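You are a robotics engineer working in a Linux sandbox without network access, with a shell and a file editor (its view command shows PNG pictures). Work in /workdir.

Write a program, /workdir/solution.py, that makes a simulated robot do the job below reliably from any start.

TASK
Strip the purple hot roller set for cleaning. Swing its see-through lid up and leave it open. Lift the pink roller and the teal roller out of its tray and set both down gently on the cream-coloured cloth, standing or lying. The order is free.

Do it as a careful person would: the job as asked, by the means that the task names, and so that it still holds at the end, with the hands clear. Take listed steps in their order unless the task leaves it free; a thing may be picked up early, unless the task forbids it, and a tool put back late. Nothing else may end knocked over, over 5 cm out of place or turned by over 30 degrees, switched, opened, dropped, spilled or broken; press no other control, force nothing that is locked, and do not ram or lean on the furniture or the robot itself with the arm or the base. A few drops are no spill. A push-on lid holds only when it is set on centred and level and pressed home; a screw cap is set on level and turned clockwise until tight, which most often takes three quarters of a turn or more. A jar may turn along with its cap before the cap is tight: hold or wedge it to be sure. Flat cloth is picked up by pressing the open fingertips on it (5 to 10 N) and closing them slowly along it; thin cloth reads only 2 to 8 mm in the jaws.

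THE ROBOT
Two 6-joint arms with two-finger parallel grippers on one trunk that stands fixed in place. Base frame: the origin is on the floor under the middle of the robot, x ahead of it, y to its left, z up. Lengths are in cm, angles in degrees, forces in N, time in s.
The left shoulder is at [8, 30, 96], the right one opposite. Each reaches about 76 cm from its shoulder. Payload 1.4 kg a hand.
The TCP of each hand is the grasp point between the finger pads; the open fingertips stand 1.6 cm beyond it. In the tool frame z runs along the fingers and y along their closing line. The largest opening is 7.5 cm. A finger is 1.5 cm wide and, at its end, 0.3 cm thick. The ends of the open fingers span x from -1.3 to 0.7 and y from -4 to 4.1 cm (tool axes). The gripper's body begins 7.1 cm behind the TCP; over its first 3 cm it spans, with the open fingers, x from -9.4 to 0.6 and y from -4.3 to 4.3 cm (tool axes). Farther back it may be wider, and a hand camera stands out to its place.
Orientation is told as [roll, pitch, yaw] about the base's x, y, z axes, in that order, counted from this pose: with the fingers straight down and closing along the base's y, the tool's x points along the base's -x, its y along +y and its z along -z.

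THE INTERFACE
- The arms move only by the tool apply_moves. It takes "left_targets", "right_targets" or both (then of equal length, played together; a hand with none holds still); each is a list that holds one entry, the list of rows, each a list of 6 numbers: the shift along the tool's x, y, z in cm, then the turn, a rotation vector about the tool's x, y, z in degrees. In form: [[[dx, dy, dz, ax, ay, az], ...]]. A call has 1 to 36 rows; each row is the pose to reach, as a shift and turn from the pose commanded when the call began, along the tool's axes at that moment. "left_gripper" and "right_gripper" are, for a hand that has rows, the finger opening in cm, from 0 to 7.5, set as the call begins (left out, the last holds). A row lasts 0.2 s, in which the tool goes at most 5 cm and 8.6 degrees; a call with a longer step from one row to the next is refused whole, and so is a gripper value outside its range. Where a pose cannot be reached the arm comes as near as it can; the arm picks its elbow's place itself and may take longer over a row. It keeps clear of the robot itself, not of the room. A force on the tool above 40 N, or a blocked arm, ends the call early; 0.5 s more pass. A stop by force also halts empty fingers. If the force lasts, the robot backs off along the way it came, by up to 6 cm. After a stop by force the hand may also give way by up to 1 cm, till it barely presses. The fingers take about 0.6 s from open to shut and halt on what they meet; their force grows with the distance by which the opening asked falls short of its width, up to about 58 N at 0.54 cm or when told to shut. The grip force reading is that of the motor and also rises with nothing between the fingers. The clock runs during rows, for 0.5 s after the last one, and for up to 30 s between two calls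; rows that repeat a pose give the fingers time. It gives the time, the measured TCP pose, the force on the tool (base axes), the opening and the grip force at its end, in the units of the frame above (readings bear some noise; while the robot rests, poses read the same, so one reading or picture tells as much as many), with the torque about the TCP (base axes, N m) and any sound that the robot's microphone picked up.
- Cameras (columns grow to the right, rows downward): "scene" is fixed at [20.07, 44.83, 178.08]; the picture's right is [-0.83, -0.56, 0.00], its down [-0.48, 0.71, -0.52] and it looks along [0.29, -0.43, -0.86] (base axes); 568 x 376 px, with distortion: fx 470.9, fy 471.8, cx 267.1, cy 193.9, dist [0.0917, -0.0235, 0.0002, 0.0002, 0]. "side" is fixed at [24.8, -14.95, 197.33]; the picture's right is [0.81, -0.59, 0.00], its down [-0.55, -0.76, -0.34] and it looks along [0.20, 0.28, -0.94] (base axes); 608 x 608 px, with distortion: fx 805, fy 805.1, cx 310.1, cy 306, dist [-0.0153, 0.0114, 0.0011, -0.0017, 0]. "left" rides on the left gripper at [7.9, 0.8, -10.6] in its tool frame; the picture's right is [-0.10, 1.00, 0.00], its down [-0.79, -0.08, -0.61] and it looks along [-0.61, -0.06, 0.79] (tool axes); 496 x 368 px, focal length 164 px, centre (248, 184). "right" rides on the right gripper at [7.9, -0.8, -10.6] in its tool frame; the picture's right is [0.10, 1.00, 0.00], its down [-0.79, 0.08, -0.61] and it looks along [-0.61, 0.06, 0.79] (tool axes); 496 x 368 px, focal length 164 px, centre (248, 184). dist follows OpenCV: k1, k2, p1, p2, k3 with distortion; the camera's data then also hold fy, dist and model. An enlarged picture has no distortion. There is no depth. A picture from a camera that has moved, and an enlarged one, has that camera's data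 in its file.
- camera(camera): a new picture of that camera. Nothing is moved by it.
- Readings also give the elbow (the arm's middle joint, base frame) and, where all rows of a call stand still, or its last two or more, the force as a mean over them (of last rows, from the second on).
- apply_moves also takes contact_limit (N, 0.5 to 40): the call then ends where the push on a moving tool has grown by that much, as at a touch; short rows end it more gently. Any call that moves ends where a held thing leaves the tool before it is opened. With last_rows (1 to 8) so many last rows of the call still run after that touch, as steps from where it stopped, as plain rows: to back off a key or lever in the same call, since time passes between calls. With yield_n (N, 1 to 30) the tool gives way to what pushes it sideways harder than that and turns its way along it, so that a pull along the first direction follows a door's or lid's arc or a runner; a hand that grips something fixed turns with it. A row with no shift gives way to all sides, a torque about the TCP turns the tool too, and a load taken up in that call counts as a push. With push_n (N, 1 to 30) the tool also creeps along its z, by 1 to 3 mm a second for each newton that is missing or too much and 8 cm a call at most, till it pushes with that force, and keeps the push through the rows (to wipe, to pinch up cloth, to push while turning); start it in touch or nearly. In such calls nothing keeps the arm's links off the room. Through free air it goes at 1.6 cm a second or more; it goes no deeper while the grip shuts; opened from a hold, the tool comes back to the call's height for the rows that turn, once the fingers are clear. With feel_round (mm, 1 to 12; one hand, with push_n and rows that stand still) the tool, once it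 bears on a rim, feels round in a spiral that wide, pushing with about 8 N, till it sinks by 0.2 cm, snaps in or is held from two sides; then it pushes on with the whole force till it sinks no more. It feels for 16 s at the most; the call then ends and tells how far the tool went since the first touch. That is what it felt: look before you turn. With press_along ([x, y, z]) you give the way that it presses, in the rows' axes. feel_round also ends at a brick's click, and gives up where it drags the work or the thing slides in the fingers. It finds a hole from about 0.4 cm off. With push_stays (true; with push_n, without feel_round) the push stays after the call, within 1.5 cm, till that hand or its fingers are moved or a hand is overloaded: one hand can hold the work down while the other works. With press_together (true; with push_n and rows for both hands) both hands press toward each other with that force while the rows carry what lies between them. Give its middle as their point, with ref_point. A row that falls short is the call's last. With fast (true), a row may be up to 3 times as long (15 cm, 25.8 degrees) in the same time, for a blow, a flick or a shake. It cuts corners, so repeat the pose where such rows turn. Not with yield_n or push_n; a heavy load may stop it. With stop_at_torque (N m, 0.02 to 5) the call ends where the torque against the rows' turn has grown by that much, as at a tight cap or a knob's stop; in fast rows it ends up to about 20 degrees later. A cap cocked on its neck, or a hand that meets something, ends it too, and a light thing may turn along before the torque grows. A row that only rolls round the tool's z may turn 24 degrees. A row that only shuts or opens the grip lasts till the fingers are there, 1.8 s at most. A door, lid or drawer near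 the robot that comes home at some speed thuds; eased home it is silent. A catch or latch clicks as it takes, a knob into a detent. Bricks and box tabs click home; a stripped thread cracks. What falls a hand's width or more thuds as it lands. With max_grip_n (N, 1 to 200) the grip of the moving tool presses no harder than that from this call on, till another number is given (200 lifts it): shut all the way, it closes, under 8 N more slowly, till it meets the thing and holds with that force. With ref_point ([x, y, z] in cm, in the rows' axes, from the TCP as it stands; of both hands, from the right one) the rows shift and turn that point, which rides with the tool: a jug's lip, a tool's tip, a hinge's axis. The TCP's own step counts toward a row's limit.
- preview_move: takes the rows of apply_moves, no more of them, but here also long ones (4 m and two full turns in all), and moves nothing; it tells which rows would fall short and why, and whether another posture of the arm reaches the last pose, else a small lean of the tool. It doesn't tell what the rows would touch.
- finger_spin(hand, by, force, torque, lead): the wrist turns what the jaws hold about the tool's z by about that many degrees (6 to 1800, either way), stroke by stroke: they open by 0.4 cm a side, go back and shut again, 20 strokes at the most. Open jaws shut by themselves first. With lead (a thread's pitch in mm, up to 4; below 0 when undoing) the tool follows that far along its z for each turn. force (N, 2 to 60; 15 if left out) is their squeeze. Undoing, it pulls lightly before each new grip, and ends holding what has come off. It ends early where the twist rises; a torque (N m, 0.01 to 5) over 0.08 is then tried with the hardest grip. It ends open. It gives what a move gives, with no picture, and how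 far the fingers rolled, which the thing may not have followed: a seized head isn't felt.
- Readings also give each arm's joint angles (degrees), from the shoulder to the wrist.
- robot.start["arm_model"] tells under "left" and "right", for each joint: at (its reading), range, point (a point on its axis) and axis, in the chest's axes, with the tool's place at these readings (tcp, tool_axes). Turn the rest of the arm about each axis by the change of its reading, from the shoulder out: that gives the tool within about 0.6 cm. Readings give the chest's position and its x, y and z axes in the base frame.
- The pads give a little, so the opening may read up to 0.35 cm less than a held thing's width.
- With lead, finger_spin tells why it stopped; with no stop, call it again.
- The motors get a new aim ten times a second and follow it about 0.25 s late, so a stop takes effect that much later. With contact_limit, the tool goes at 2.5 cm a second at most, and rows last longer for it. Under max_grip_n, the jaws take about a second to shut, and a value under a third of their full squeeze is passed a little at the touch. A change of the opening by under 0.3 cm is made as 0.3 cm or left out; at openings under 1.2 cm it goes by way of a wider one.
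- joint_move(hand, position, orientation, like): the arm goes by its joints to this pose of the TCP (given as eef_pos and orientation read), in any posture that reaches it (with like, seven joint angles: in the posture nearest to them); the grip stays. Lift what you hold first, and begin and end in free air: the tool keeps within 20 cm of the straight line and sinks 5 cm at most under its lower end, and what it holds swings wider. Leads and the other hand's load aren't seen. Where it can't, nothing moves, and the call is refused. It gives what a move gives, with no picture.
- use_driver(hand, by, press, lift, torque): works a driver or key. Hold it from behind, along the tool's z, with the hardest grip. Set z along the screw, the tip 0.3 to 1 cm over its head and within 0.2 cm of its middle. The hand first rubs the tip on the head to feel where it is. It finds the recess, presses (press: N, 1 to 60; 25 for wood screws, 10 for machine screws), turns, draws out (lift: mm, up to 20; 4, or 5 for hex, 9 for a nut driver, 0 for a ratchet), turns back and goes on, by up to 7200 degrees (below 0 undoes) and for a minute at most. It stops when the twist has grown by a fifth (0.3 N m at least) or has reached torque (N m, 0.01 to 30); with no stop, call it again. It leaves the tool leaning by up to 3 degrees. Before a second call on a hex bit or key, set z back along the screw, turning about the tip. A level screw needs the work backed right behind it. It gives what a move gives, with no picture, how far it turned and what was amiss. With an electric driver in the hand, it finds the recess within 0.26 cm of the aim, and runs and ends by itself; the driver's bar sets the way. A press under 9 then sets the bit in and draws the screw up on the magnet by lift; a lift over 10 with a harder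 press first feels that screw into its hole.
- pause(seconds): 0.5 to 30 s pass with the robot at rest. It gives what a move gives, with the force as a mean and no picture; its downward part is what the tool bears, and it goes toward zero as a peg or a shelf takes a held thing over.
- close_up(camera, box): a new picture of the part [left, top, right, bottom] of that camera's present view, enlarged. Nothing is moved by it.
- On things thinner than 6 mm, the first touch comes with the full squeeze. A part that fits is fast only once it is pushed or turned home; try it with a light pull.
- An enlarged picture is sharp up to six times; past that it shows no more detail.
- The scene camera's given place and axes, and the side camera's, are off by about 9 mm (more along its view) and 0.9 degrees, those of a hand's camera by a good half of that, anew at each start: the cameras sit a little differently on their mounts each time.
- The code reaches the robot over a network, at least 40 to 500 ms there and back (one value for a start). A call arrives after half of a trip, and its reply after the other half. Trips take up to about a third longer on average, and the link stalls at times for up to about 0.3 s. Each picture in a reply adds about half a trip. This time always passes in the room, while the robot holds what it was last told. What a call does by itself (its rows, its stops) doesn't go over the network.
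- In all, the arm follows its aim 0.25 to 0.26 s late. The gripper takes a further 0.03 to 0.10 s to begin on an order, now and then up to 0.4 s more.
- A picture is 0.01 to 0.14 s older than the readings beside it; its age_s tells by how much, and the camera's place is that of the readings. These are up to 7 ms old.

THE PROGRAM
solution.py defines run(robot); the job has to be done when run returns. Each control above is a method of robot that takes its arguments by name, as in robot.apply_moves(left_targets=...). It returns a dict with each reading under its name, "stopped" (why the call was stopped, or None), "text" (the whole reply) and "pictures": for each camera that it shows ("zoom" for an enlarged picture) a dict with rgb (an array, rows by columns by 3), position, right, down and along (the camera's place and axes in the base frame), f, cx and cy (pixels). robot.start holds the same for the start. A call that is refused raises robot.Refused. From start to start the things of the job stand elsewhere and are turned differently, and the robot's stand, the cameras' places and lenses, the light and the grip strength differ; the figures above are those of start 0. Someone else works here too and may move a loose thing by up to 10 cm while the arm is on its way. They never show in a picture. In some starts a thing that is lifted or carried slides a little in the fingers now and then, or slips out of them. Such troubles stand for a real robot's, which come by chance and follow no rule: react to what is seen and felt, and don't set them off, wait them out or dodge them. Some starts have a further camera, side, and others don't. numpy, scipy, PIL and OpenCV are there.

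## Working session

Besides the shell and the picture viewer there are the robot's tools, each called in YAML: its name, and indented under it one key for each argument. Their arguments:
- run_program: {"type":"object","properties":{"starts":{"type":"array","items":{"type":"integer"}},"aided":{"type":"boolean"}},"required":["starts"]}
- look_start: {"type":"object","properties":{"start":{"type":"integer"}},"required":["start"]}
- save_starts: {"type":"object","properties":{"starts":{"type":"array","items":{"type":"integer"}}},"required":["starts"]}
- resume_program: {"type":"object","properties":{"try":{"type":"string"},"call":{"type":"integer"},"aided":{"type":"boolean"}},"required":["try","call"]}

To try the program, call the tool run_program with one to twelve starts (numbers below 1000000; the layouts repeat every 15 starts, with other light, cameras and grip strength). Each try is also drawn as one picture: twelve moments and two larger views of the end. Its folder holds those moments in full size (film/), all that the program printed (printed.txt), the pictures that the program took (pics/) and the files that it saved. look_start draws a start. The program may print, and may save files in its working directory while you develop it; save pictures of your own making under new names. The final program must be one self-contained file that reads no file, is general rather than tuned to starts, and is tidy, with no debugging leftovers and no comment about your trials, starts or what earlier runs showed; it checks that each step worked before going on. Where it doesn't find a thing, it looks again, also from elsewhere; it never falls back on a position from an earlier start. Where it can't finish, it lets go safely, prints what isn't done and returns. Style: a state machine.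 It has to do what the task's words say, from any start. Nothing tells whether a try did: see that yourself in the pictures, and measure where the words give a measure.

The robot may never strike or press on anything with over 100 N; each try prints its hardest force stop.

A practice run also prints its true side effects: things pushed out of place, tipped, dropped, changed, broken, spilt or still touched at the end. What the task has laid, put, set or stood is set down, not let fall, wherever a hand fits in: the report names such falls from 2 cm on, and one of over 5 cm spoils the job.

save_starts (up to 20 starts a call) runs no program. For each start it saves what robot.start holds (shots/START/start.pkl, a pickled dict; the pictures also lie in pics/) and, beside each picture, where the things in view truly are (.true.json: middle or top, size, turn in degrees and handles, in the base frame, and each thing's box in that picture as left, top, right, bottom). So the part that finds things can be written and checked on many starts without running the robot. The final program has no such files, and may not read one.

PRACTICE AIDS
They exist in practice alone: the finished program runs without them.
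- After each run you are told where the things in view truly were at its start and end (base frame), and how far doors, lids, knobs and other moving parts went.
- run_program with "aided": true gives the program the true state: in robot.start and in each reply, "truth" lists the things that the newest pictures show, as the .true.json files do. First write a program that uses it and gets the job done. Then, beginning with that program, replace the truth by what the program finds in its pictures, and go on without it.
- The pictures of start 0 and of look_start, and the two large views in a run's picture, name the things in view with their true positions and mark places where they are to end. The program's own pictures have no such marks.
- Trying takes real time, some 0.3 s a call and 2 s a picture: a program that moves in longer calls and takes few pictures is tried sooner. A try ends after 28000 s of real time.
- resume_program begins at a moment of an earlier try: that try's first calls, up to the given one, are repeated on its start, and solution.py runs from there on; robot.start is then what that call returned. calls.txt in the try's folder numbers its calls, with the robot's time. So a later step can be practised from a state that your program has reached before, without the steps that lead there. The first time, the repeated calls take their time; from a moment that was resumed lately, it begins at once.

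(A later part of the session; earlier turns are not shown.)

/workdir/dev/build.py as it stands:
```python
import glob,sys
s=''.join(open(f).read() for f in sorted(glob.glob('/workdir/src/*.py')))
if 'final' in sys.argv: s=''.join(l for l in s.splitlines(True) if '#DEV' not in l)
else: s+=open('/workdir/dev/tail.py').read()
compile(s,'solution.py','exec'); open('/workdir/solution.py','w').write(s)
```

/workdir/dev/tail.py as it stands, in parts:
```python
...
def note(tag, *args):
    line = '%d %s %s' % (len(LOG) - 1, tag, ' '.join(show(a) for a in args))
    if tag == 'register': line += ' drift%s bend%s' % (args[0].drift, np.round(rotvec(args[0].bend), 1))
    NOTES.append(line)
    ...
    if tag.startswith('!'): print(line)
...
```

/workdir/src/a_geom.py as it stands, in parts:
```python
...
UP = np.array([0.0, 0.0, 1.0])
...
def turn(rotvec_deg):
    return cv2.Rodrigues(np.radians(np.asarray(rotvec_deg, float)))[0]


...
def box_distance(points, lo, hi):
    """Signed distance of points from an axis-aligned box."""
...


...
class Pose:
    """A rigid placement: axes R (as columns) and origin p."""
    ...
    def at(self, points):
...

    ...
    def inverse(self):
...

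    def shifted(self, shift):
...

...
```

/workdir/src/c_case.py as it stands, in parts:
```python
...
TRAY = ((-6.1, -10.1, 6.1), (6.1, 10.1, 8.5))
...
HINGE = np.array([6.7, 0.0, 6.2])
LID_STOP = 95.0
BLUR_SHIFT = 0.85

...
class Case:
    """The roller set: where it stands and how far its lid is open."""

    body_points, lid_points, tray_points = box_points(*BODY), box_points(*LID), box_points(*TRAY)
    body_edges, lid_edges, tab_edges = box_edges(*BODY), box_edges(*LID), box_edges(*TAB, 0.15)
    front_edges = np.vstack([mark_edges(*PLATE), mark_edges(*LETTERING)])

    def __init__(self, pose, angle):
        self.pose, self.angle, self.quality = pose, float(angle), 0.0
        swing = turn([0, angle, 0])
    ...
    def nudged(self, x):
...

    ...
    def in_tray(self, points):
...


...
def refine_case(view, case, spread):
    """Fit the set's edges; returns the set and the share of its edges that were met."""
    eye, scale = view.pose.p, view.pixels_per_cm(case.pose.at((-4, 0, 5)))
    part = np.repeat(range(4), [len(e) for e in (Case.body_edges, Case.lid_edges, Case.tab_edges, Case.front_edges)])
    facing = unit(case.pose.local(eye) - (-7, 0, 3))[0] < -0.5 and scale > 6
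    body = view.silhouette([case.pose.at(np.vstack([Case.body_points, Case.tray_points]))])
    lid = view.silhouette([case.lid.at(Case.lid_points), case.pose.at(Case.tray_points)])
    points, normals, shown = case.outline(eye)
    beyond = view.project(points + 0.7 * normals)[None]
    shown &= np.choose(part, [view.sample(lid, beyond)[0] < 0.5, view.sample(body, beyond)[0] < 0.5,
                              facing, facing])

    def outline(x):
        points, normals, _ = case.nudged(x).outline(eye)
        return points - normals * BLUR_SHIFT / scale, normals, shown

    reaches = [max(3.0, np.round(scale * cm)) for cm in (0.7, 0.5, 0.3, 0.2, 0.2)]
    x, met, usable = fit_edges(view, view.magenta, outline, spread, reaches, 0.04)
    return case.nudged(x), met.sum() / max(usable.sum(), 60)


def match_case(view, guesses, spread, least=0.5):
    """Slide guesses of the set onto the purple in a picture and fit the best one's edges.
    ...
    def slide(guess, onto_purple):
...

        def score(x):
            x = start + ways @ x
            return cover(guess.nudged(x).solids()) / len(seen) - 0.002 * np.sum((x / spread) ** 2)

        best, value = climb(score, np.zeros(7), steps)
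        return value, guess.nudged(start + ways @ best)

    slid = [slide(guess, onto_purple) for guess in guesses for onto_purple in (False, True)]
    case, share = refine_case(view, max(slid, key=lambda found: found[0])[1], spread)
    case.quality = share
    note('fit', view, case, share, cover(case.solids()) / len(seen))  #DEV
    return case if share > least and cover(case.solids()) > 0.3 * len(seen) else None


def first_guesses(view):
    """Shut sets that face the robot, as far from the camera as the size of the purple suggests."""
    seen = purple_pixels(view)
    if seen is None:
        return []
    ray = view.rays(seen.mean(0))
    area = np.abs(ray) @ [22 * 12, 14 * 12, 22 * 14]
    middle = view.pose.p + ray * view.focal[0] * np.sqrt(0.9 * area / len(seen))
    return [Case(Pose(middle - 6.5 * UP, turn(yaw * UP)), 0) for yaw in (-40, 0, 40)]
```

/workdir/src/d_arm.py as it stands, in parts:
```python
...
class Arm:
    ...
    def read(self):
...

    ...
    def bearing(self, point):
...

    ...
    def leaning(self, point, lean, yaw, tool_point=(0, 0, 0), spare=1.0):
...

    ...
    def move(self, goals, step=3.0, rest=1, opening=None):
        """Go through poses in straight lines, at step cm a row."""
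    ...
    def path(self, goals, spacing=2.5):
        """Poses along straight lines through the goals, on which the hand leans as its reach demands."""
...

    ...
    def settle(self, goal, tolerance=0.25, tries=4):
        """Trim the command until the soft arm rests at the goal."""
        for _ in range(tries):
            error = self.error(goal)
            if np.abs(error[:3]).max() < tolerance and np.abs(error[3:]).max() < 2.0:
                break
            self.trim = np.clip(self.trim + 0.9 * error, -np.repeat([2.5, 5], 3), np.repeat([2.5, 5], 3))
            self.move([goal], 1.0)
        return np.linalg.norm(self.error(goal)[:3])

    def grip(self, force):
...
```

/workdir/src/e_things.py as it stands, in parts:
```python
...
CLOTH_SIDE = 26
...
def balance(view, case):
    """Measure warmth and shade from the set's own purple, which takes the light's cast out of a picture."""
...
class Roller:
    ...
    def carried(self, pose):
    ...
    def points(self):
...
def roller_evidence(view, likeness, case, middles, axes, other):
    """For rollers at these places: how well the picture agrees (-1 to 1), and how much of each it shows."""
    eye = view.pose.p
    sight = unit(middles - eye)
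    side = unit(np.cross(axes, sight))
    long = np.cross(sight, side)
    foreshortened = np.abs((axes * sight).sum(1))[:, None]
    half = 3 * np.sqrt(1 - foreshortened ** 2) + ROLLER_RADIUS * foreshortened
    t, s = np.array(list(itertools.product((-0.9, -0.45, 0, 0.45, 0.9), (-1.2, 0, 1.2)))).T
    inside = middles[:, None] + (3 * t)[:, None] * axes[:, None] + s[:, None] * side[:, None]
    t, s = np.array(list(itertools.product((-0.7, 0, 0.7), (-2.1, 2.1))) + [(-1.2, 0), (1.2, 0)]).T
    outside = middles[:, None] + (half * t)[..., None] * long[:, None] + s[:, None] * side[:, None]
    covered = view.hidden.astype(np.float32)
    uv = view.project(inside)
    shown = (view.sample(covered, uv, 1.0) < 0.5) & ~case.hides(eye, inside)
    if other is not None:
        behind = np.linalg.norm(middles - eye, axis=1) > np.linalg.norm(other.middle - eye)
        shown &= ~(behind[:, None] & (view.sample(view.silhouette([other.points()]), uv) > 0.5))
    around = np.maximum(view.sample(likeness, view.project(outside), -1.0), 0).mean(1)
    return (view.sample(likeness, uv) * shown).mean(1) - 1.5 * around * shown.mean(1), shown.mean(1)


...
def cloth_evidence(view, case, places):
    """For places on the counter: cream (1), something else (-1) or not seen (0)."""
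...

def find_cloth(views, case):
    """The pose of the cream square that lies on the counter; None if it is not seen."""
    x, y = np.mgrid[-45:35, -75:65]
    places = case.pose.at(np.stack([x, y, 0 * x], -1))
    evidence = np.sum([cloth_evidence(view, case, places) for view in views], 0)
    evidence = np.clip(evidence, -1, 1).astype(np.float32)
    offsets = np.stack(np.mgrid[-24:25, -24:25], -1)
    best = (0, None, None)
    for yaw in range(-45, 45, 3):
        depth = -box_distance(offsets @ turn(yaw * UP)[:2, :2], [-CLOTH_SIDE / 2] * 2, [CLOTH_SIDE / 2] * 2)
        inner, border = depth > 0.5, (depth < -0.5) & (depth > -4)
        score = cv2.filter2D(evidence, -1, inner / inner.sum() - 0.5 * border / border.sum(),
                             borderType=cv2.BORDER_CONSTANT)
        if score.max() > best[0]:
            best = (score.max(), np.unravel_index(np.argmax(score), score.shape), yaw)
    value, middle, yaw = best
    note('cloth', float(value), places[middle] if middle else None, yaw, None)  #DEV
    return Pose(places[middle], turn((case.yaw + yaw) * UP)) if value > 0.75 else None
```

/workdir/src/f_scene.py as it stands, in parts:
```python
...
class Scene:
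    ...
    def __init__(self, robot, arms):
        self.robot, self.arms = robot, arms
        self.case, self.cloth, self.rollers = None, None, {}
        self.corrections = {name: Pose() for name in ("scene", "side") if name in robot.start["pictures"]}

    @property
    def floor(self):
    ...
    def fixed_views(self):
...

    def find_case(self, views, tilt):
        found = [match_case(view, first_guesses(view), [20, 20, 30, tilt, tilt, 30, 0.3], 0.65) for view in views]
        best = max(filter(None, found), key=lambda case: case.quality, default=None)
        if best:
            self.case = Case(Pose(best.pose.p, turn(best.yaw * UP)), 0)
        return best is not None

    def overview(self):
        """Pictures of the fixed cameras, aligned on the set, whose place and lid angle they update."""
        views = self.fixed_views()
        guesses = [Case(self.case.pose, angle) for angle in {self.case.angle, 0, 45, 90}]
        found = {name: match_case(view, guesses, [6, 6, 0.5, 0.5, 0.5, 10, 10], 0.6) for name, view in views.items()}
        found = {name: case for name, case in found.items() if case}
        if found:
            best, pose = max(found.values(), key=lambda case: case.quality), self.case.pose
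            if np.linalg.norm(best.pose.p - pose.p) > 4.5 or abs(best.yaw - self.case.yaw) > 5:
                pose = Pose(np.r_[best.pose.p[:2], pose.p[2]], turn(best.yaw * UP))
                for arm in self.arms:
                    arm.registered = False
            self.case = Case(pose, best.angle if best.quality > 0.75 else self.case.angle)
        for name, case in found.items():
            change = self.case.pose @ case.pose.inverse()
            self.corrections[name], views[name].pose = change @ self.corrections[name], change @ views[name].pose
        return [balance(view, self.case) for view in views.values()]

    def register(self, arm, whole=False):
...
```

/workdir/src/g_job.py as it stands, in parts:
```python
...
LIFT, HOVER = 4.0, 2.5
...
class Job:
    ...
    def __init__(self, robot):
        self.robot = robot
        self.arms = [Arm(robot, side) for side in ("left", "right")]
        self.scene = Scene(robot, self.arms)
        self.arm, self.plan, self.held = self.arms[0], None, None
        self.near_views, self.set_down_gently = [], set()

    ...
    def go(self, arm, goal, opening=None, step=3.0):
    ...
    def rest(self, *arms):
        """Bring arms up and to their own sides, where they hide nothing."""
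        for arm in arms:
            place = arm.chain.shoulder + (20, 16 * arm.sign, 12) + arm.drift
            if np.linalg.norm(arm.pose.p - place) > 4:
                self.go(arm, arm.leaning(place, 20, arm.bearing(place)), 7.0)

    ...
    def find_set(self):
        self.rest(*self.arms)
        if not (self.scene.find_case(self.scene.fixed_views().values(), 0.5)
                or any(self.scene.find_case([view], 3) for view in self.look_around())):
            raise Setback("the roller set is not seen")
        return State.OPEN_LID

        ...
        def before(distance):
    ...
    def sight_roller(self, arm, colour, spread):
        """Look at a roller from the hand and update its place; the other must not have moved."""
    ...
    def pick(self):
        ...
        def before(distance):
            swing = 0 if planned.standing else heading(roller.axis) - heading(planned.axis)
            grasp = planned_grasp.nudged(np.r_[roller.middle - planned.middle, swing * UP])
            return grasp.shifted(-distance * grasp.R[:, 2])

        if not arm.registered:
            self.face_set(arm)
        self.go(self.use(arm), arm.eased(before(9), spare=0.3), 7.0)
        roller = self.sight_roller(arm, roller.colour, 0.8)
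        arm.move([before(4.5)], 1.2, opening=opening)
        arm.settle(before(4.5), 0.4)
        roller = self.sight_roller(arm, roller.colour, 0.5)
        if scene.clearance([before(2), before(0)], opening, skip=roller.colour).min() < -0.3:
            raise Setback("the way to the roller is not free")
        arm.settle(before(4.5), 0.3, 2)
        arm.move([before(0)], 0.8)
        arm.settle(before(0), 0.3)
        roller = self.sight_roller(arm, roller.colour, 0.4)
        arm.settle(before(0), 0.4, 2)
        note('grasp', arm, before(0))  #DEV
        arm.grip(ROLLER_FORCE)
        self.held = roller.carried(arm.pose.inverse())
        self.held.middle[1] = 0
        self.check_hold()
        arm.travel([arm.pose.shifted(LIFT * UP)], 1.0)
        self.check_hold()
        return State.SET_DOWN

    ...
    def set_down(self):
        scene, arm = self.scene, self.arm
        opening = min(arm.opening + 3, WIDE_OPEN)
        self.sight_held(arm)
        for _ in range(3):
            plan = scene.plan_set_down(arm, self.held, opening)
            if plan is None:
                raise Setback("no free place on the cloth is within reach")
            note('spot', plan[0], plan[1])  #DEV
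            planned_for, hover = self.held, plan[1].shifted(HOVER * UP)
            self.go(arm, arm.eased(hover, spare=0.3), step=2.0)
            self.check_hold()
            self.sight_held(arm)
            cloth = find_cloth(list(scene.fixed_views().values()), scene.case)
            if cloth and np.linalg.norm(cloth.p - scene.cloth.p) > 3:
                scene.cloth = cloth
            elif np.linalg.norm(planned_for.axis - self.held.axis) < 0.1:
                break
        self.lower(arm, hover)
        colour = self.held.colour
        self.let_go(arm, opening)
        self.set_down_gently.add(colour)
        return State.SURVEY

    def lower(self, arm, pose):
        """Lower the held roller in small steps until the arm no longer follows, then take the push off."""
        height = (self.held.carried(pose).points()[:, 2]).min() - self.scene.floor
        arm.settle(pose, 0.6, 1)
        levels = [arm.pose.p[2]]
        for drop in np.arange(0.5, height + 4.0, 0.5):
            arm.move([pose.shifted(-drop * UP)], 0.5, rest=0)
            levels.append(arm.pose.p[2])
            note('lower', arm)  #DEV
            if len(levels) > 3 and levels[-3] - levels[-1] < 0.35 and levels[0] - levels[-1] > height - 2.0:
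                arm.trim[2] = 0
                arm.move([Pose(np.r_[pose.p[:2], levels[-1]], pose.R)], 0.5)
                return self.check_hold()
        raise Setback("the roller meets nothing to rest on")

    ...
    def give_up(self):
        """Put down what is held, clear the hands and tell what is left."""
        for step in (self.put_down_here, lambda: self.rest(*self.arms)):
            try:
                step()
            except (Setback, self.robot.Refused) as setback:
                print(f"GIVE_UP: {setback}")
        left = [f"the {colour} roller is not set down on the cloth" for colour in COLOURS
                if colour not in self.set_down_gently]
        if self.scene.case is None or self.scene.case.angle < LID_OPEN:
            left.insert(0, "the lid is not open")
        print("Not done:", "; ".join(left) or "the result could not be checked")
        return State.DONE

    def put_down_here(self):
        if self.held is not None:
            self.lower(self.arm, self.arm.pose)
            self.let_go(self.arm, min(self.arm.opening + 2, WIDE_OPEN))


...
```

```bash
cd /workdir && python3 - <<'E'
import re
def sub(f,a,b,cnt=1):
    s=open(f).read(); assert a in s,(f,a); open(f,'w').write(s.replace(a,b) if cnt==0 else s.replace(a,b,cnt))
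sub('src/e_things.py','(-1.2, 0, 1.2)))).T','(-1.0, 0, 1.0)))).T')
sub('src/c_case.py','LID_STOP = 95.0\n','')
s=open('src/e_things.py').read()
i=s.index('def find_cloth')
s=s[:i]+'''def find_cloth(views, case, last=None):
    """The pose of the cream square on the counter; None if it is not seen.

    Given where it was last, it is taken to lie there unless it is seen clearly better close by.
    """
    x, y = np.mgrid[-45:45, -75:65]
    places = case.pose.at(np.stack([x, y, 0 * x], -1))
    evidence = np.sum([cloth_evidence(view, case, places) for view in views], 0)
    evidence = np.clip(evidence, -1, 1).astype(np.float32)
    away = np.linalg.norm(places - last.p, axis=-1) if last else np.zeros(x.shape)
    offsets = np.stack(np.mgrid[-24:25, -24:25], -1)
    value, middle, best_yaw = -1, None, None
    for yaw in range(-45, 45, 3):
        depth = -box_distance(offsets @ turn(yaw * UP)[:2, :2], [-CLOTH_SIDE / 2] * 2, [CLOTH_SIDE / 2] * 2)
        inner, border = depth > 0.5, (depth < -0.5) & (depth > -4)
        score = cv2.filter2D(evidence, -1, inner / inner.sum() - 0.5 * border / border.sum(),
                             borderType=cv2.BORDER_CONSTANT)
        score = np.where((np.abs(x) <= 20) & (away < 13), score - 0.1 * (away > 2.5), -1)
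        if score.max() > value:
            value, middle, best_yaw = score.max(), np.unravel_index(np.argmax(score), score.shape), yaw
    note('cloth', float(value), places[middle], best_yaw, away[middle])  #DEV
    if value < (0.4 if last else 0.75) or (last and away[middle] <= 2.5):
        return last
    return Pose(places[middle], turn((case.yaw + best_yaw) * UP))


'''
open('src/e_things.py','w').write(s)

sub('src/f_scene.py','''        self.corrections = {name: Pose() for name in ("scene", "side") if name in robot.start["pictures"]}
''','''        self.corrections = {name: Pose() for name in ("scene", "side") if name in robot.start["pictures"]}
        self.aligned = set()
''')
sub('src/f_scene.py','''    def find_case(self, views, tilt):
        found = [match_case(view, first_guesses(view), [20, 20, 30, tilt, tilt, 30, 0.3], 0.65) for view in views]
        best = max(filter(None, found), key=lambda case: case.quality, default=None)
        if best:
            self.case = Case(Pose(best.pose.p, turn(best.yaw * UP)), 0)
        return best is not None
''','''    def align(self, views, found):
        """Correct the fixed cameras that found the set, so that they see it at its known place."""
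        for name in self.corrections:
            if found.get(name):
                change = self.case.pose @ found[name].pose.inverse()
                self.corrections[name], views[name].pose = change @ self.corrections[name], change @ views[name].pose
                self.aligned.add(name)
        return [balance(views[name], self.case) for name in sorted(self.aligned) if name in views]

    def find_case(self, views, tilt):
        found = {name: match_case(view, first_guesses(view), [20, 20, 30, tilt, tilt, 30, 0.3], 0.65)
                 for name, view in views.items()}
        best = max(filter(None, found.values()), key=lambda case: case.quality, default=None)
        if best:
            self.case = Case(Pose(best.pose.p, turn(best.yaw * UP)), 0)
            self.align(views, found)
        return best is not None
''')
sub('src/f_scene.py','''        found = {name: case for name, case in found.items() if case}
        if found:
            best, pose = max(found.values(), key=lambda case: case.quality), self.case.pose
''','''        best, pose = max(filter(None, found.values()), key=lambda case: case.quality, default=None), self.case.pose
        if best:
''')
sub('src/f_scene.py','''        for name, case in found.items():
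            change = self.case.pose @ case.pose.inverse()
            self.corrections[name], views[name].pose = change @ self.corrections[name], change @ views[name].pose
        return [balance(view, self.case) for view in views.values()]
''','''        return self.align(views, found)
''')
sub('src/g_job.py','''self.scene.find_case(self.scene.fixed_views().values(), 0.5)
                or any(self.scene.find_case([view], 3)''','''self.scene.find_case(self.scene.fixed_views(), 0.5)
                or any(self.scene.find_case({"hand": view}, 3)''')
sub('src/g_job.py','''            cloth = find_cloth(list(scene.fixed_views().values()), scene.case)
            if cloth and np.linalg.norm(cloth.p - scene.cloth.p) > 3:
                scene.cloth = cloth
            elif np.linalg.norm(planned_for.axis - self.held.axis) < 0.1:
                break
''','''            cloth, scene.cloth = scene.cloth, find_cloth(scene.fixed_views().values(), scene.case, scene.cloth)
            if cloth is scene.cloth and np.linalg.norm(planned_for.axis - self.held.axis) < 0.1:
                break
''')
sub('src/g_job.py','''self.go(arm, arm.leaning(place, 20, arm.bearing(place)), 7.0)''','''self.go(arm, arm.leaning(place, 20, arm.bearing(place)))''')
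sub('src/g_job.py','''        arm.move([before(4.5)], 1.2, opening=opening)
        arm.settle(before(4.5), 0.4)
''','''        arm.move([before(4.5)], 1.2, opening=opening)
''')
sub('src/g_job.py','''        arm.settle(before(4.5), 0.3, 2)
        arm.move([before(0)], 0.8)
        arm.settle(before(0), 0.3)
        roller = self.sight_roller(arm, roller.colour, 0.4)
        arm.settle(before(0), 0.4, 2)
''','''        arm.settle(before(4.5), (0.4, 0.4, 0.6), 3)
        arm.move([before(0)], 0.8)
        roller = self.sight_roller(arm, roller.colour, 0.4)
        arm.settle(before(0), (0.4, 0.35, 0.6), 3)
''')
sub('src/d_arm.py','''        for _ in range(tries):
            error = self.error(goal)
            if np.abs(error[:3]).max() < tolerance and np.abs(error[3:]).max() < 2.0:
                break
            self.trim = np.clip(self.trim + 0.9 * error, -np.repeat([2.5, 5], 3), np.repeat([2.5, 5], 3))
            self.move([goal], 1.0)
        return np.linalg.norm(self.error(goal)[:3])
''','''        tolerance, most = np.r_[np.ones(3) * tolerance, 2.5, 2.5, 2.5], np.repeat([2.5, 5], 3)
        for _ in range(tries):
            error = self.error(goal)
            if np.all(np.abs(error) < tolerance):
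                break
            self.trim = np.clip(self.trim + 0.9 * error * (np.abs(error) > tolerance / 2), -most, most)
            self.move([goal], 1.0)
''')
sub('src/g_job.py','''        for step in (self.put_down_here, lambda''','''        for step in (self.put_back, lambda''')
sub('src/g_job.py','''    def put_down_here(self):
        if self.held is not None:
            self.lower(self.arm, self.arm.pose)
''','''    def put_back(self):
        if self.held is not None:
            above = self.taken_at.shifted(HOVER * UP)
            self.go(self.arm, above, step=2.0)
            self.lower(self.arm, above)
''')
sub('src/g_job.py','''        self.held = roller.carried(arm.pose.inverse())
''','''        self.held, self.taken_at = roller.carried(arm.pose.inverse()), arm.pose
''')
sub('src/g_job.py','''self.arm, self.plan, self.held = self.arms[0], None, None''','''self.arm, self.plan, self.held, self.taken_at = self.arms[0], None, None, None''')
sub('src/g_job.py','''        height = (self.held.carried(pose).points()[:, 2]).min() - self.scene.floor
''','''        roller = self.held.carried(pose)
        height = roller.points()[:, 2].min() - self.scene.floor - TRAY[0][2] * self.scene.case.in_tray(roller.middle)
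''')
E
python3 dev/build.py
```

```text
(no output)
```

run_program:
  starts: [1]
  aided: true

```text
start 1: the program ran to its end; ended at 635 s after 278 calls; force stops 0; side effects: none; picture: runs/011_start1/film.png
truly, at the start (base frame, cm): hot roller lid middle [57.9, 11.0, 100.7], turned to -0.0 degrees (shut 0.0, open 95.0); hair roller middle [57.7, 12.8, 99.1], turned -73.0 degrees; cotton handkerchief middle [48.7, -17.7, 90.1], its own corners [[62.9, -31.5, 90.1], [62.7, -5.5, 90.2], [36.2, -5.0, 90.1], [36.4, -31.0, 90.5]], 100% lying open; hair roller middle [59.1, 6.8, 99.1], turned -112.0 degrees; blue washcloth middle [51.8, 40.1, 90.3], its own corners [[66.2, 30.2, 90.3], [62.1, 53.7, 90.3], [38.2, 49.8, 90.3], [42.4, 26.2, 90.4]], 100% lying open; hot roller set power switch middle [50.1, 4.5, 92.8], turned to -24.0 degrees (shut -24.0, open 24.0); hot roller set middle [58.0, 11.0, 94.2], turned -90.0 degrees; spin dryer power switch middle [60.1, 54.5, 110.6], turned to -24.0 degrees (shut -24.0, open 24.0); counter scale tare button middle [72.4, 26.5, 91.9], slid to -0.0 (shut 0.0, open 0.2)
truly, at the end (base frame, cm): hot roller lid middle [69.0, 11.0, 103.2], turned to 87.9 degrees (shut 0.0, open 95.0); hair roller middle [47.4, -18.5, 93.1], turned -105.0 degrees; cotton handkerchief middle [48.7, -17.7, 90.1], its own corners [[62.8, -31.5, 90.1], [62.7, -5.5, 90.2], [36.2, -5.0, 90.1], [36.4, -31.0, 90.5]], 100% lying open; hair roller middle [59.1, 6.8, 99.1], turned -112.0 degrees; blue washcloth middle [51.8, 40.1, 90.3], its own corners [[66.2, 30.2, 90.3], [62.1, 53.7, 90.3], [38.2, 49.8, 90.3], [42.4, 26.2, 90.4]], 100% lying open; spin dryer power switch middle [60.1, 54.5, 110.6], turned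 to -24.0 degrees (shut -24.0, open 24.0); catch cup middle [45.0, 77.0, 94.3], turned 90.0 degrees
truly, parts that move: hot roller lid turns from 0 (shut) to 95 (open) degrees: -0 at the start, -0 to 89.1 on the way, 87.9 at the end; hot roller set power switch turns from -24 (shut) to 24 (open) degrees: -24 at the start, -24 to -24 on the way, -24 at the end; spin dryer power switch turns from -24 (shut) to 24 (open) degrees: -24 at the start, -24 to -24 on the way, -24 at the end; counter scale tare button slides from 0 (shut) to 2 (open) mm: -0 at the start, -0 to -0 on the way, -0 at the end; folding counter side top drawer slides from 0 (shut) to 360 (open) mm: 0 at the start, 0 to 0 on the way, 0 at the end; steam iron heat dial turns from 0 (shut) to 270 (open) degrees: 0 at the start, 0 to 0 on the way, 0 at the end; folding counter side second drawer slides from 0 (shut) to 360 (open) mm: 0 at the start, 0 to 0 on the way, 0 at the end
PICK: the hand does not see the set where it was
PICK: the hand does not see the set where it was
PICK: the hand does not see the set where it was
PICK: the hand does not see the set where it was
PICK: the hand does not see the set where it was
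PICK: the hand does not see the set where it was
PICK: the hand does not see the set where it was
PICK: the hand does not see the set where it was
PICK: the hand does not see the set where it was
PICK: the hand does not see the set where it was
PICK: the hand does not see the set where it was
PICK: the hand does not see the set where it was
PICK: the hand does not see the set where it was
Not done: the teal roller is not set down on the cloth
```

```bash
cd /workdir && cut -c1-215 runs/011_start1/notes.txt | awk '$1>=23' | grep -v -e ' move ' -e state | head -62
```

```text
23 fit view case[59.   11.08 91.49] yaw0.7 lid88.2 0.95 0.85
23 fit view case[61.91 11.3  91.68] yaw0.1 lid-30.7 0.38 0.60
23 roller teal 0.82 teal[ 59.89   6.97 100.89] ax[0. 0. 1.] [ 0.82 -0.05 -0.05 -0.23 -0.02  0.13  0.27]
23 roller pink 0.81 pink[ 58.9   13.06 100.89] ax[0. 0. 1.] [ 0.81  0.29 -0.05 -0.05  0.13  0.22  0.28]
23 cloth 1.43 [ 50.37 -17.98  91.79] 0 0.00
23 plan 2.48 l p[ 26.79  46.31 105.94] o[  0. -20.  38.] lag[ 0.02 -0.11 -0.09] w6.98 F[-2. -2. -3.] pink[ 58.9   13.06 100.89] ax[0. 0. 1.] pose[ 58.9   13.06 102.39] o[ -0. -48. -18.] 5.50
23 route 1 5.80 2.00
25 fit view case[58.94 11.   91.88] yaw-0.0 lid87.1 0.78 0.64
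25 register l p[ 52.01  15.51 108.77] o[  0. -48. -17.] lag[-0.37  0.39 -0.03] w6.98 F[-4.  3. -3.] case[58.93 11.16 91.79] yaw0.9 lid87.1 drift[0.61 0.44 1.49] bend[ 0.5  1.3 -0.8]
25 sight pink [ 58.55  12.96 100.92] [-0.36 -0.1   0.04] 0.97
25 other [ 60.2    6.85 100.86] [ 0.31 -0.12 -0.03] 1.00
27 fit view case[58.94 11.1  91.87] yaw1.0 lid87.6 0.86 0.62
27 register l p[ 55.13  14.33 105.85] o[ -0. -47. -18.] lag[-0.31  0.26 -0.02] w5.48 F[-4.  1. -2.] case[58.93 11.16 91.79] yaw0.9 lid87.6 drift[0.69 0.53 1.42] bend[ 0.7  1.6 -0.8]
27 sight pink [ 58.51  13.02 100.87] [-0.04  0.06 -0.05] 0.97
27 other [ 60.5    6.65 100.83] [ 0.3  -0.2  -0.03] 1.00
29 fit view case[58.79 11.09 91.89] yaw1.7 lid85.1 0.70 0.54
29 register l p[ 58.21  13.44 102.71] o[ -0. -48. -18.] lag[-0.35  0.25 -0.04] w5.48 F[-11.   4.  -4.] case[58.93 11.16 91.79] yaw0.9 lid85.1 drift[0.74 0.7  1.3 ] bend[ 1.6  0.8 -0.5]
29 sight pink [ 58.75  13.04 100.81] [ 0.24  0.02 -0.06] 1.00
29 other [ 60.72   6.49 100.82] [ 0.21 -0.16 -0.01] 1.00
30 grasp l p[ 59.05  12.89 102.75] o[ -0. -48. -18.] lag[-0.17  0.21  0.29] w5.48 F[-6.  3. -3.] pose[ 58.75  13.04 102.31] o[ -0. -48. -18.]
33 held l p[ 59.01  12.9  107.63] o[ -0. -49. -18.] lag[-0.16  0.13  0.29] w3.02 F[-7.  3. -4.] [1.84 0.   0.98] [-0.75  0.   -0.66] -> [ 1.9  -0.06  0.89] [-0.78 -0.   -0.62] 0.90
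33 spot -0.02 pose[ 48.08 -18.36  97.03] o[ -0. -51. -49.]
33 route 4 2.28 2.00
36 held l p[ 48.08 -18.23  98.59] o[ -0. -49. -49.] lag[ 0.01  0.13 -1.45] w3.02 F[ 7. -7.  2.] [ 1.9  -0.06  0.89] [-0.78 -0.   -0.62] -> [ 1.93 -0.06  0.84] [-0.79  0.01 -0.62] 0.90
38 cloth 0.86 [ 50.35 -16.98  91.79] 0 1.00
40 lower l p[ 48.1  -18.32  99.48] o[ -1. -51. -48.] lag[ 0.03  0.04 -0.91] w3.02 F[ 6. -8.  3.]
41 lower l p[ 48.07 -18.23  98.93] o[ -1. -50. -48.] lag[-0.    0.13 -0.96] w3.02 F[ 6. -6.  1.]
42 lower l p[ 48.01 -18.2   98.33] o[ -1. -50. -48.] lag[-0.06  0.16 -1.06] w3.02 F[ 0. -1. -0.]
43 lower l p[ 48.07 -18.24  97.89] o[ -1. -50. -48.] lag[-0.    0.12 -1.  ] w3.02 F[ 6. -7.  2.]
44 lower l p[ 48.03 -18.26  97.43] o[ -1. -50. -48.] lag[-0.04  0.1  -0.96] w3.02 F[  8. -11.   2.]
45 lower l p[ 48.1  -18.32  97.39] o[ -1. -51. -48.] lag[ 0.03  0.04 -0.5 ] w3.02 F[ 7. -8.  2.]
46 lower l p[ 48.34 -18.44  97.41] o[ -1. -52. -48.] lag[ 0.27 -0.08  0.02] w3.02 F[  9. -10.   3.]
51 route 1 4.57 2.00
54 fit view case[58.96 11.14 91.73] yaw0.9 lid88.3 0.94 0.85
54 fit view case[61.89 11.17 91.84] yaw0.1 lid-31.6 0.40 0.60
54 roller teal 0.81 teal[ 59.79   7.37 100.89] ax[0. 0. 1.] [ 0.81 -0.05 -0.28 -0.04  0.05  0.17  0.15]
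54 roller pink 0.76 pink[ 48.27 -18.11  94.99] ax[0. 0. 1.] [ 0.76 -0.05 -0.05 -0.05  0.4   0.4   0.41]
54 cloth 1.35 [ 50.37 -17.98  91.79] 0 0.00
54 plan 2.27 l p[ 26.75  46.6  105.61] o[ -0. -20.  39.] lag[ 0.   -0.1  -0.12] w6.03 F[-0. -1. -3.] teal[ 59.79   7.37 100.89] ax[0. 0. 1.] pose[ 59.79   7.37 102.39] o[  0. -56. -23.] 5.50
54 route 1 5.19 2.00
56 fit view case[59.09 11.06 91.75] yaw-0.0 lid87.1 0.81 0.49
56 register l p[ 52.64  10.61 107.91] o[  0. -55. -22.] lag[-0.26  0.55 -0.1 ] w7.03 F[-5.  3. -3.] case[58.93 11.16 91.79] yaw0.9 lid87.1 drift[0.73 0.5  1.38] bend[ 0.6  1.5 -0.6]
56 sight teal [ 60.4    6.83 100.85] [ 0.61 -0.54 -0.04] 1.00
58 fit view case[58.9  11.15 91.8 ] yaw1.1 lid87.3 0.81 0.27
58 setback the hand does not see the set where it was
60 route 1 7.75 2.00
63 fit view case[58.95 11.15 91.73] yaw0.8 lid88.5 0.94 0.85
63 fit view case[61.89 11.15 91.89] yaw0.2 lid-30.7 0.39 0.60
63 route 1 9.92 2.00
65 fit view case[58.96 11.52 91.64] yaw1.7 lid88.8 0.85 0.47
65 register l p[ 42.71  15.22 108.36] o[ -1. -44. -10.] lag[-0.28  0.27 -0.13] w6.96 F[-3.  2. -3.] case[58.93 11.16 91.79] yaw0.9 lid88.8 drift[0.84 0.54 1.59] bend[ 1.6  1.7 -0.4]
65 route 1 10.82 2.00
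68 fit view case[58.92 11.17 91.81] yaw0.9 lid88.5 0.95 0.85
68 fit view case[61.89 11.24 91.87] yaw0.2 lid-33.5 0.42 0.61
68 roller teal 0.80 teal[ 59.99   6.97 100.89] ax[0. 0. 1.] [ 0.8  -0.05 -0.05 -0.23 -0.06  0.08  0.29]
68 roller pink 0.82 pink[ 48.47 -18.3   94.99] ax[0. 0. 1.] [ 0.82 -0.05 -0.05 -0.05  0.44  0.44  0.44]
68 cloth 1.35 [ 50.37 -17.98  91.79] 0 0.00
68 plan 2.31 l p[ 26.83  46.55 105.89] o[  0. -20.  38.] lag[-0.02  0.01 -0.13] w6.96 F[ 1. -2. -1.] teal[ 59.99   6.97 100.89] ax[0. 0. 1.] pose[ 59.99   6.97 102.39] o[  0. -52. -23.] 5.50
68 route 1 5.57 2.00
70 fit view case[58.91 11.01 91.94] yaw-0.1 lid87.3 0.81 0.50
70 register l p[ 53.18  10.14 108.34] o[  0. -52. -22.] lag[-0.21  0.4   0.1 ] w6.96 F[-5.  3. -3.] case[58.93 11.16 91.79] yaw0.9 lid87.3 drift[0.76 0.52 1.4 ] bend[ 0.6  1.5 -0.6]
70 sight teal [ 60.38   6.82 100.84] [ 0.39 -0.15 -0.05] 1.00
```

```bash
cd /workdir && cat > dev/ed.py <<'E'
def sub(f,a,b):
    f='/workdir/src/'+f; s=open(f).read(); assert s.count(a)==1,(f,s.count(a),a); open(f,'w').write(s.replace(a,b))
def between(f,a,b,new):
    f='/workdir/src/'+f; s=open(f).read(); i=s.index(a); j=s.index(b,i) if b else len(s); open(f,'w').write(s[:i]+new+s[j:])
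E
python3 - <<'E'
import sys; sys.path.insert(0,'/workdir/dev')
from ed import *
between('c_case.py','    slid = [slide','def first_guesses','''    slid = [slide(guess, onto_purple) for guess in guesses for onto_purple in (False, True)]
    fits = [refine_case(view, case, spread) for case in (max(slid, key=lambda found: found[0])[1], guesses[0])]
    case = max(fits, key=lambda fit: fit.quality)
    note('fit', view, case, case.quality, fits[0].quality, fits[1].quality)  #DEV
    return case if case.quality > least else None


''')
sub('c_case.py','''"""Fit the set's edges; returns the set and the share of its edges that were met."""''','''"""The set, fitted to its edges in a picture."""''')
sub('c_case.py','''    return case.nudged(x), met.sum() / max(usable.sum(), 60)''','''    fitted = case.nudged(x)
    fitted.quality = met.sum() / max(usable.sum(), 60)
    return fitted''')
sub('c_case.py','''"""The roller set: where it stands and how far its lid is open."""''','''"""The roller set: where it stands, how far its lid is open, and the share of its edges that a fit met."""''')
sub('f_scene.py','for angle in {self.case.angle, 0, 45, 90}]','for angle in (self.case.angle, 0, 45, 90)]')
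E
python3 dev/build.py
```

```text
(no output)
```

run_program:
  starts: [1,4,8]
  aided: true

```text
start 1: the program ran to its end; ended at 171 s after 85 calls; force stops 0; side effects: none; picture: runs/012_start1/film.png
truly, at the start (base frame, cm): hot roller lid middle [57.9, 11.0, 100.7], turned to -0.0 degrees (shut 0.0, open 95.0); hair roller middle [57.7, 12.8, 99.1], turned -73.0 degrees; cotton handkerchief middle [48.7, -17.7, 90.1], its own corners [[62.9, -31.5, 90.1], [62.7, -5.5, 90.2], [36.2, -5.0, 90.1], [36.4, -31.0, 90.5]], 100% lying open; hair roller middle [59.1, 6.8, 99.1], turned -112.0 degrees; blue washcloth middle [51.8, 40.1, 90.3], its own corners [[66.2, 30.2, 90.3], [62.1, 53.7, 90.3], [38.2, 49.8, 90.3], [42.4, 26.2, 90.4]], 100% lying open; hot roller set power switch middle [50.1, 4.5, 92.8], turned to -24.0 degrees (shut -24.0, open 24.0); hot roller set middle [58.0, 11.0, 94.2], turned -90.0 degrees; spin dryer power switch middle [60.1, 54.5, 110.6], turned to -24.0 degrees (shut -24.0, open 24.0); counter scale tare button middle [72.4, 26.5, 91.9], slid to -0.0 (shut 0.0, open 0.2)
truly, at the end (base frame, cm): hot roller lid middle [69.2, 11.0, 103.0], turned to 90.1 degrees (shut 0.0, open 95.0); hair roller middle [47.5, -18.0, 93.1], turned -100.0 degrees; cotton handkerchief middle [48.7, -17.7, 90.1], its own corners [[62.8, -31.5, 90.1], [62.7, -5.5, 90.2], [36.2, -5.0, 90.1], [36.4, -31.0, 90.5]], 100% lying open; hair roller middle [54.7, -12.1, 93.1], turned -130.0 degrees; blue washcloth middle [51.8, 40.1, 90.3], its own corners [[66.2, 30.2, 90.3], [62.1, 53.7, 90.3], [38.2, 49.8, 90.3], [42.4, 26.2, 90.4]], 100% lying open; spin dryer power switch middle [60.1, 54.5, 110.6], turned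 to -24.0 degrees (shut -24.0, open 24.0); catch cup middle [45.0, 77.0, 94.3], turned 90.0 degrees
truly, parts that move: hot roller lid turns from 0 (shut) to 95 (open) degrees: -0 at the start, -0 to 90.3 on the way, 90.1 at the end; hot roller set power switch turns from -24 (shut) to 24 (open) degrees: -24 at the start, -24 to -24 on the way, -24 at the end; spin dryer power switch turns from -24 (shut) to 24 (open) degrees: -24 at the start, -24 to -24 on the way, -24 at the end; counter scale tare button slides from 0 (shut) to 2 (open) mm: -0 at the start, -0 to -0 on the way, -0 at the end; folding counter side top drawer slides from 0 (shut) to 360 (open) mm: 0 at the start, 0 to 0 on the way, 0 at the end; steam iron heat dial turns from 0 (shut) to 270 (open) degrees: 0 at the start, 0 to 0 on the way, 0 at the end; folding counter side second drawer slides from 0 (shut) to 360 (open) mm: 0 at the start, 0 to 0 on the way, 0 at the end
Done: the lid stands open and both rollers rest on the cloth.

start 4: the program ran to its end; ended at 658 s after 250 calls; force stops 0; side effects: none; picture: runs/012_start4/film.png
truly, at the start (base frame, cm): hot roller lid middle [62.9, 6.0, 100.7], turned to -0.0 degrees (shut 0.0, open 95.0); hair roller middle [63.6, 13.0, 99.1], turned -1.0 degrees; cotton handkerchief middle [53.7, -22.7, 90.1], its own corners [[67.9, -36.5, 90.1], [67.7, -10.5, 90.2], [41.2, -10.0, 90.1], [41.4, -36.0, 90.5]], 100% lying open; hair roller middle [62.5, -1.2, 99.1], turned 92.0 degrees; blue washcloth middle [56.8, 35.1, 90.3], its own corners [[71.2, 25.2, 90.3], [67.1, 48.7, 90.3], [43.2, 44.8, 90.3], [47.4, 21.2, 90.4]], 100% lying open; folding counter side top drawer middle [58.6, -15.8, 74.2], slid to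 0.0 (shut 0.0, open 36.0); hot roller set power switch middle [55.1, -0.5, 92.8], turned to -24.0 degrees (shut -24.0, open 24.0); hot roller set middle [63.0, 6.0, 94.2], turned -90.0 degrees; folding counter cupboard right door middle [41.8, 30.9, 47.5], turned to 0.0 degrees (shut 0.0, open 105.0)
truly, at the end (base frame, cm): hot roller lid middle [73.5, 6.0, 103.4], turned to 84.7 degrees (shut 0.0, open 95.0); hair roller middle [45.2, -16.2, 93.1], turned -10.0 degrees; cotton handkerchief middle [53.7, -22.8, 90.1], its own corners [[67.9, -36.5, 90.1], [67.6, -10.5, 90.2], [41.1, -10.2, 90.1], [41.4, -36.0, 90.5]], 100% lying open; hair roller middle [51.0, -24.5, 93.1], turned 41.0 degrees; blue washcloth middle [56.8, 35.1, 90.3], its own corners [[71.2, 25.2, 90.3], [67.1, 48.7, 90.3], [43.2, 44.8, 90.3], [47.4, 21.2, 90.4]], 100% lying open; spin dryer power switch middle [65.1, 49.5, 110.6], turned to -24.0 degrees (shut -24.0, open 24.0)
truly, parts that move: hot roller lid turns from 0 (shut) to 95 (open) degrees: -0 at the start, -0 to 84.7 on the way, 84.7 at the end; folding counter side top drawer slides from 0 (shut) to 360 (open) mm: 0 at the start, 0 to 0 on the way, 0 at the end; hot roller set power switch turns from -24 (shut) to 24 (open) degrees: -24 at the start, -24 to -24 on the way, -24 at the end; folding counter cupboard right door turns from 0 (shut) to 105 (open) degrees: 0 at the start, 0 to 0 on the way, 0 at the end; counter scale tare button slides from 0 (shut) to 2 (open) mm: -0 at the start, -0 to -0 on the way, -0 at the end; steam iron heat dial turns from 0 (shut) to 270 (open) degrees: 0 at the start, 0 to 0 on the way, 0 at the end; spin dryer power switch turns from -24 (shut) to 24 (open) degrees: -24 at the start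, -24 to -24 on the way, -24 at the end
PICK: the teal roller is not where it was
PICK: the teal roller is not where it was
PICK: the teal roller is not where it was
PICK: the teal roller is not where it was
PICK: the teal roller is not where it was
PICK: the teal roller is not where it was
PICK: the teal roller is not where it was
PICK: the teal roller is not where it was
PICK: the teal roller is not where it was
PICK: the teal roller is not where it was
PICK: the teal roller is not where it was
PICK: the teal roller is not where it was
PICK: the teal roller is not where it was
Not done: the teal roller is not set down on the cloth

start 8: the program ran to its end; ended at 168 s after 88 calls; force stops 0; side effects: none; picture: runs/012_start8/film.png
truly, at the start (base frame, cm): hot roller lid middle [57.9, 6.0, 100.7], turned to -0.0 degrees (shut 0.0, open 95.0); hair roller middle [55.5, 8.1, 99.1], turned 152.0 degrees; cotton handkerchief middle [48.7, -22.7, 90.1], its own corners [[62.9, -36.5, 90.1], [62.7, -10.5, 90.2], [36.2, -10.0, 90.1], [36.4, -36.0, 90.5]], 100% lying open; hair roller middle [61.7, 2.9, 99.1], turned 83.0 degrees; blue washcloth middle [51.8, 35.1, 90.3], its own corners [[66.2, 25.2, 90.3], [62.1, 48.7, 90.3], [38.2, 44.8, 90.3], [42.4, 21.2, 90.4]], 100% lying open; spin dryer power switch middle [60.1, 49.5, 110.6], turned to -24.0 degrees (shut -24.0, open 24.0); hot roller set power switch middle [50.1, -0.5, 92.8], turned to -24.0 degrees (shut -24.0, open 24.0); hot roller set middle [58.0, 6.0, 94.2], turned -90.0 degrees; counter scale tare button middle [72.4, 21.5, 91.9], slid to -0.0 (shut 0.0, open 0.2)
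truly, at the end (base frame, cm): hot roller lid middle [69.5, 6.0, 102.8], turned to 92.9 degrees (shut 0.0, open 95.0); hair roller middle [46.5, -25.0, 93.1], turned 132.0 degrees; cotton handkerchief middle [48.7, -22.7, 90.1], its own corners [[62.8, -36.5, 90.1], [62.7, -10.5, 90.2], [36.2, -10.0, 90.1], [36.4, -36.0, 90.5]], 100% lying open; hair roller middle [43.2, -16.9, 93.1], turned 34.0 degrees; blue washcloth middle [51.8, 35.1, 90.3], its own corners [[66.2, 25.2, 90.3], [62.1, 48.7, 90.3], [38.2, 44.8, 90.3], [42.4, 21.2, 90.4]], 100% lying open
truly, parts that move: hot roller lid turns from 0 (shut) to 95 (open) degrees: -0 at the start, -0 to 92.9 on the way, 92.9 at the end; spin dryer power switch turns from -24 (shut) to 24 (open) degrees: -24 at the start, -24 to -24 on the way, -24 at the end; hot roller set power switch turns from -24 (shut) to 24 (open) degrees: -24 at the start, -24 to -24 on the way, -24 at the end; counter scale tare button slides from 0 (shut) to 2 (open) mm: -0 at the start, -0 to -0 on the way, -0 at the end; folding counter side top drawer slides from 0 (shut) to 360 (open) mm: 0 at the start, 0 to 0 on the way, 0 at the end; steam iron heat dial turns from 0 (shut) to 270 (open) degrees: 0 at the start, 0 to 0 on the way, 0 at the end
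Done: the lid stands open and both rollers rest on the cloth.
```

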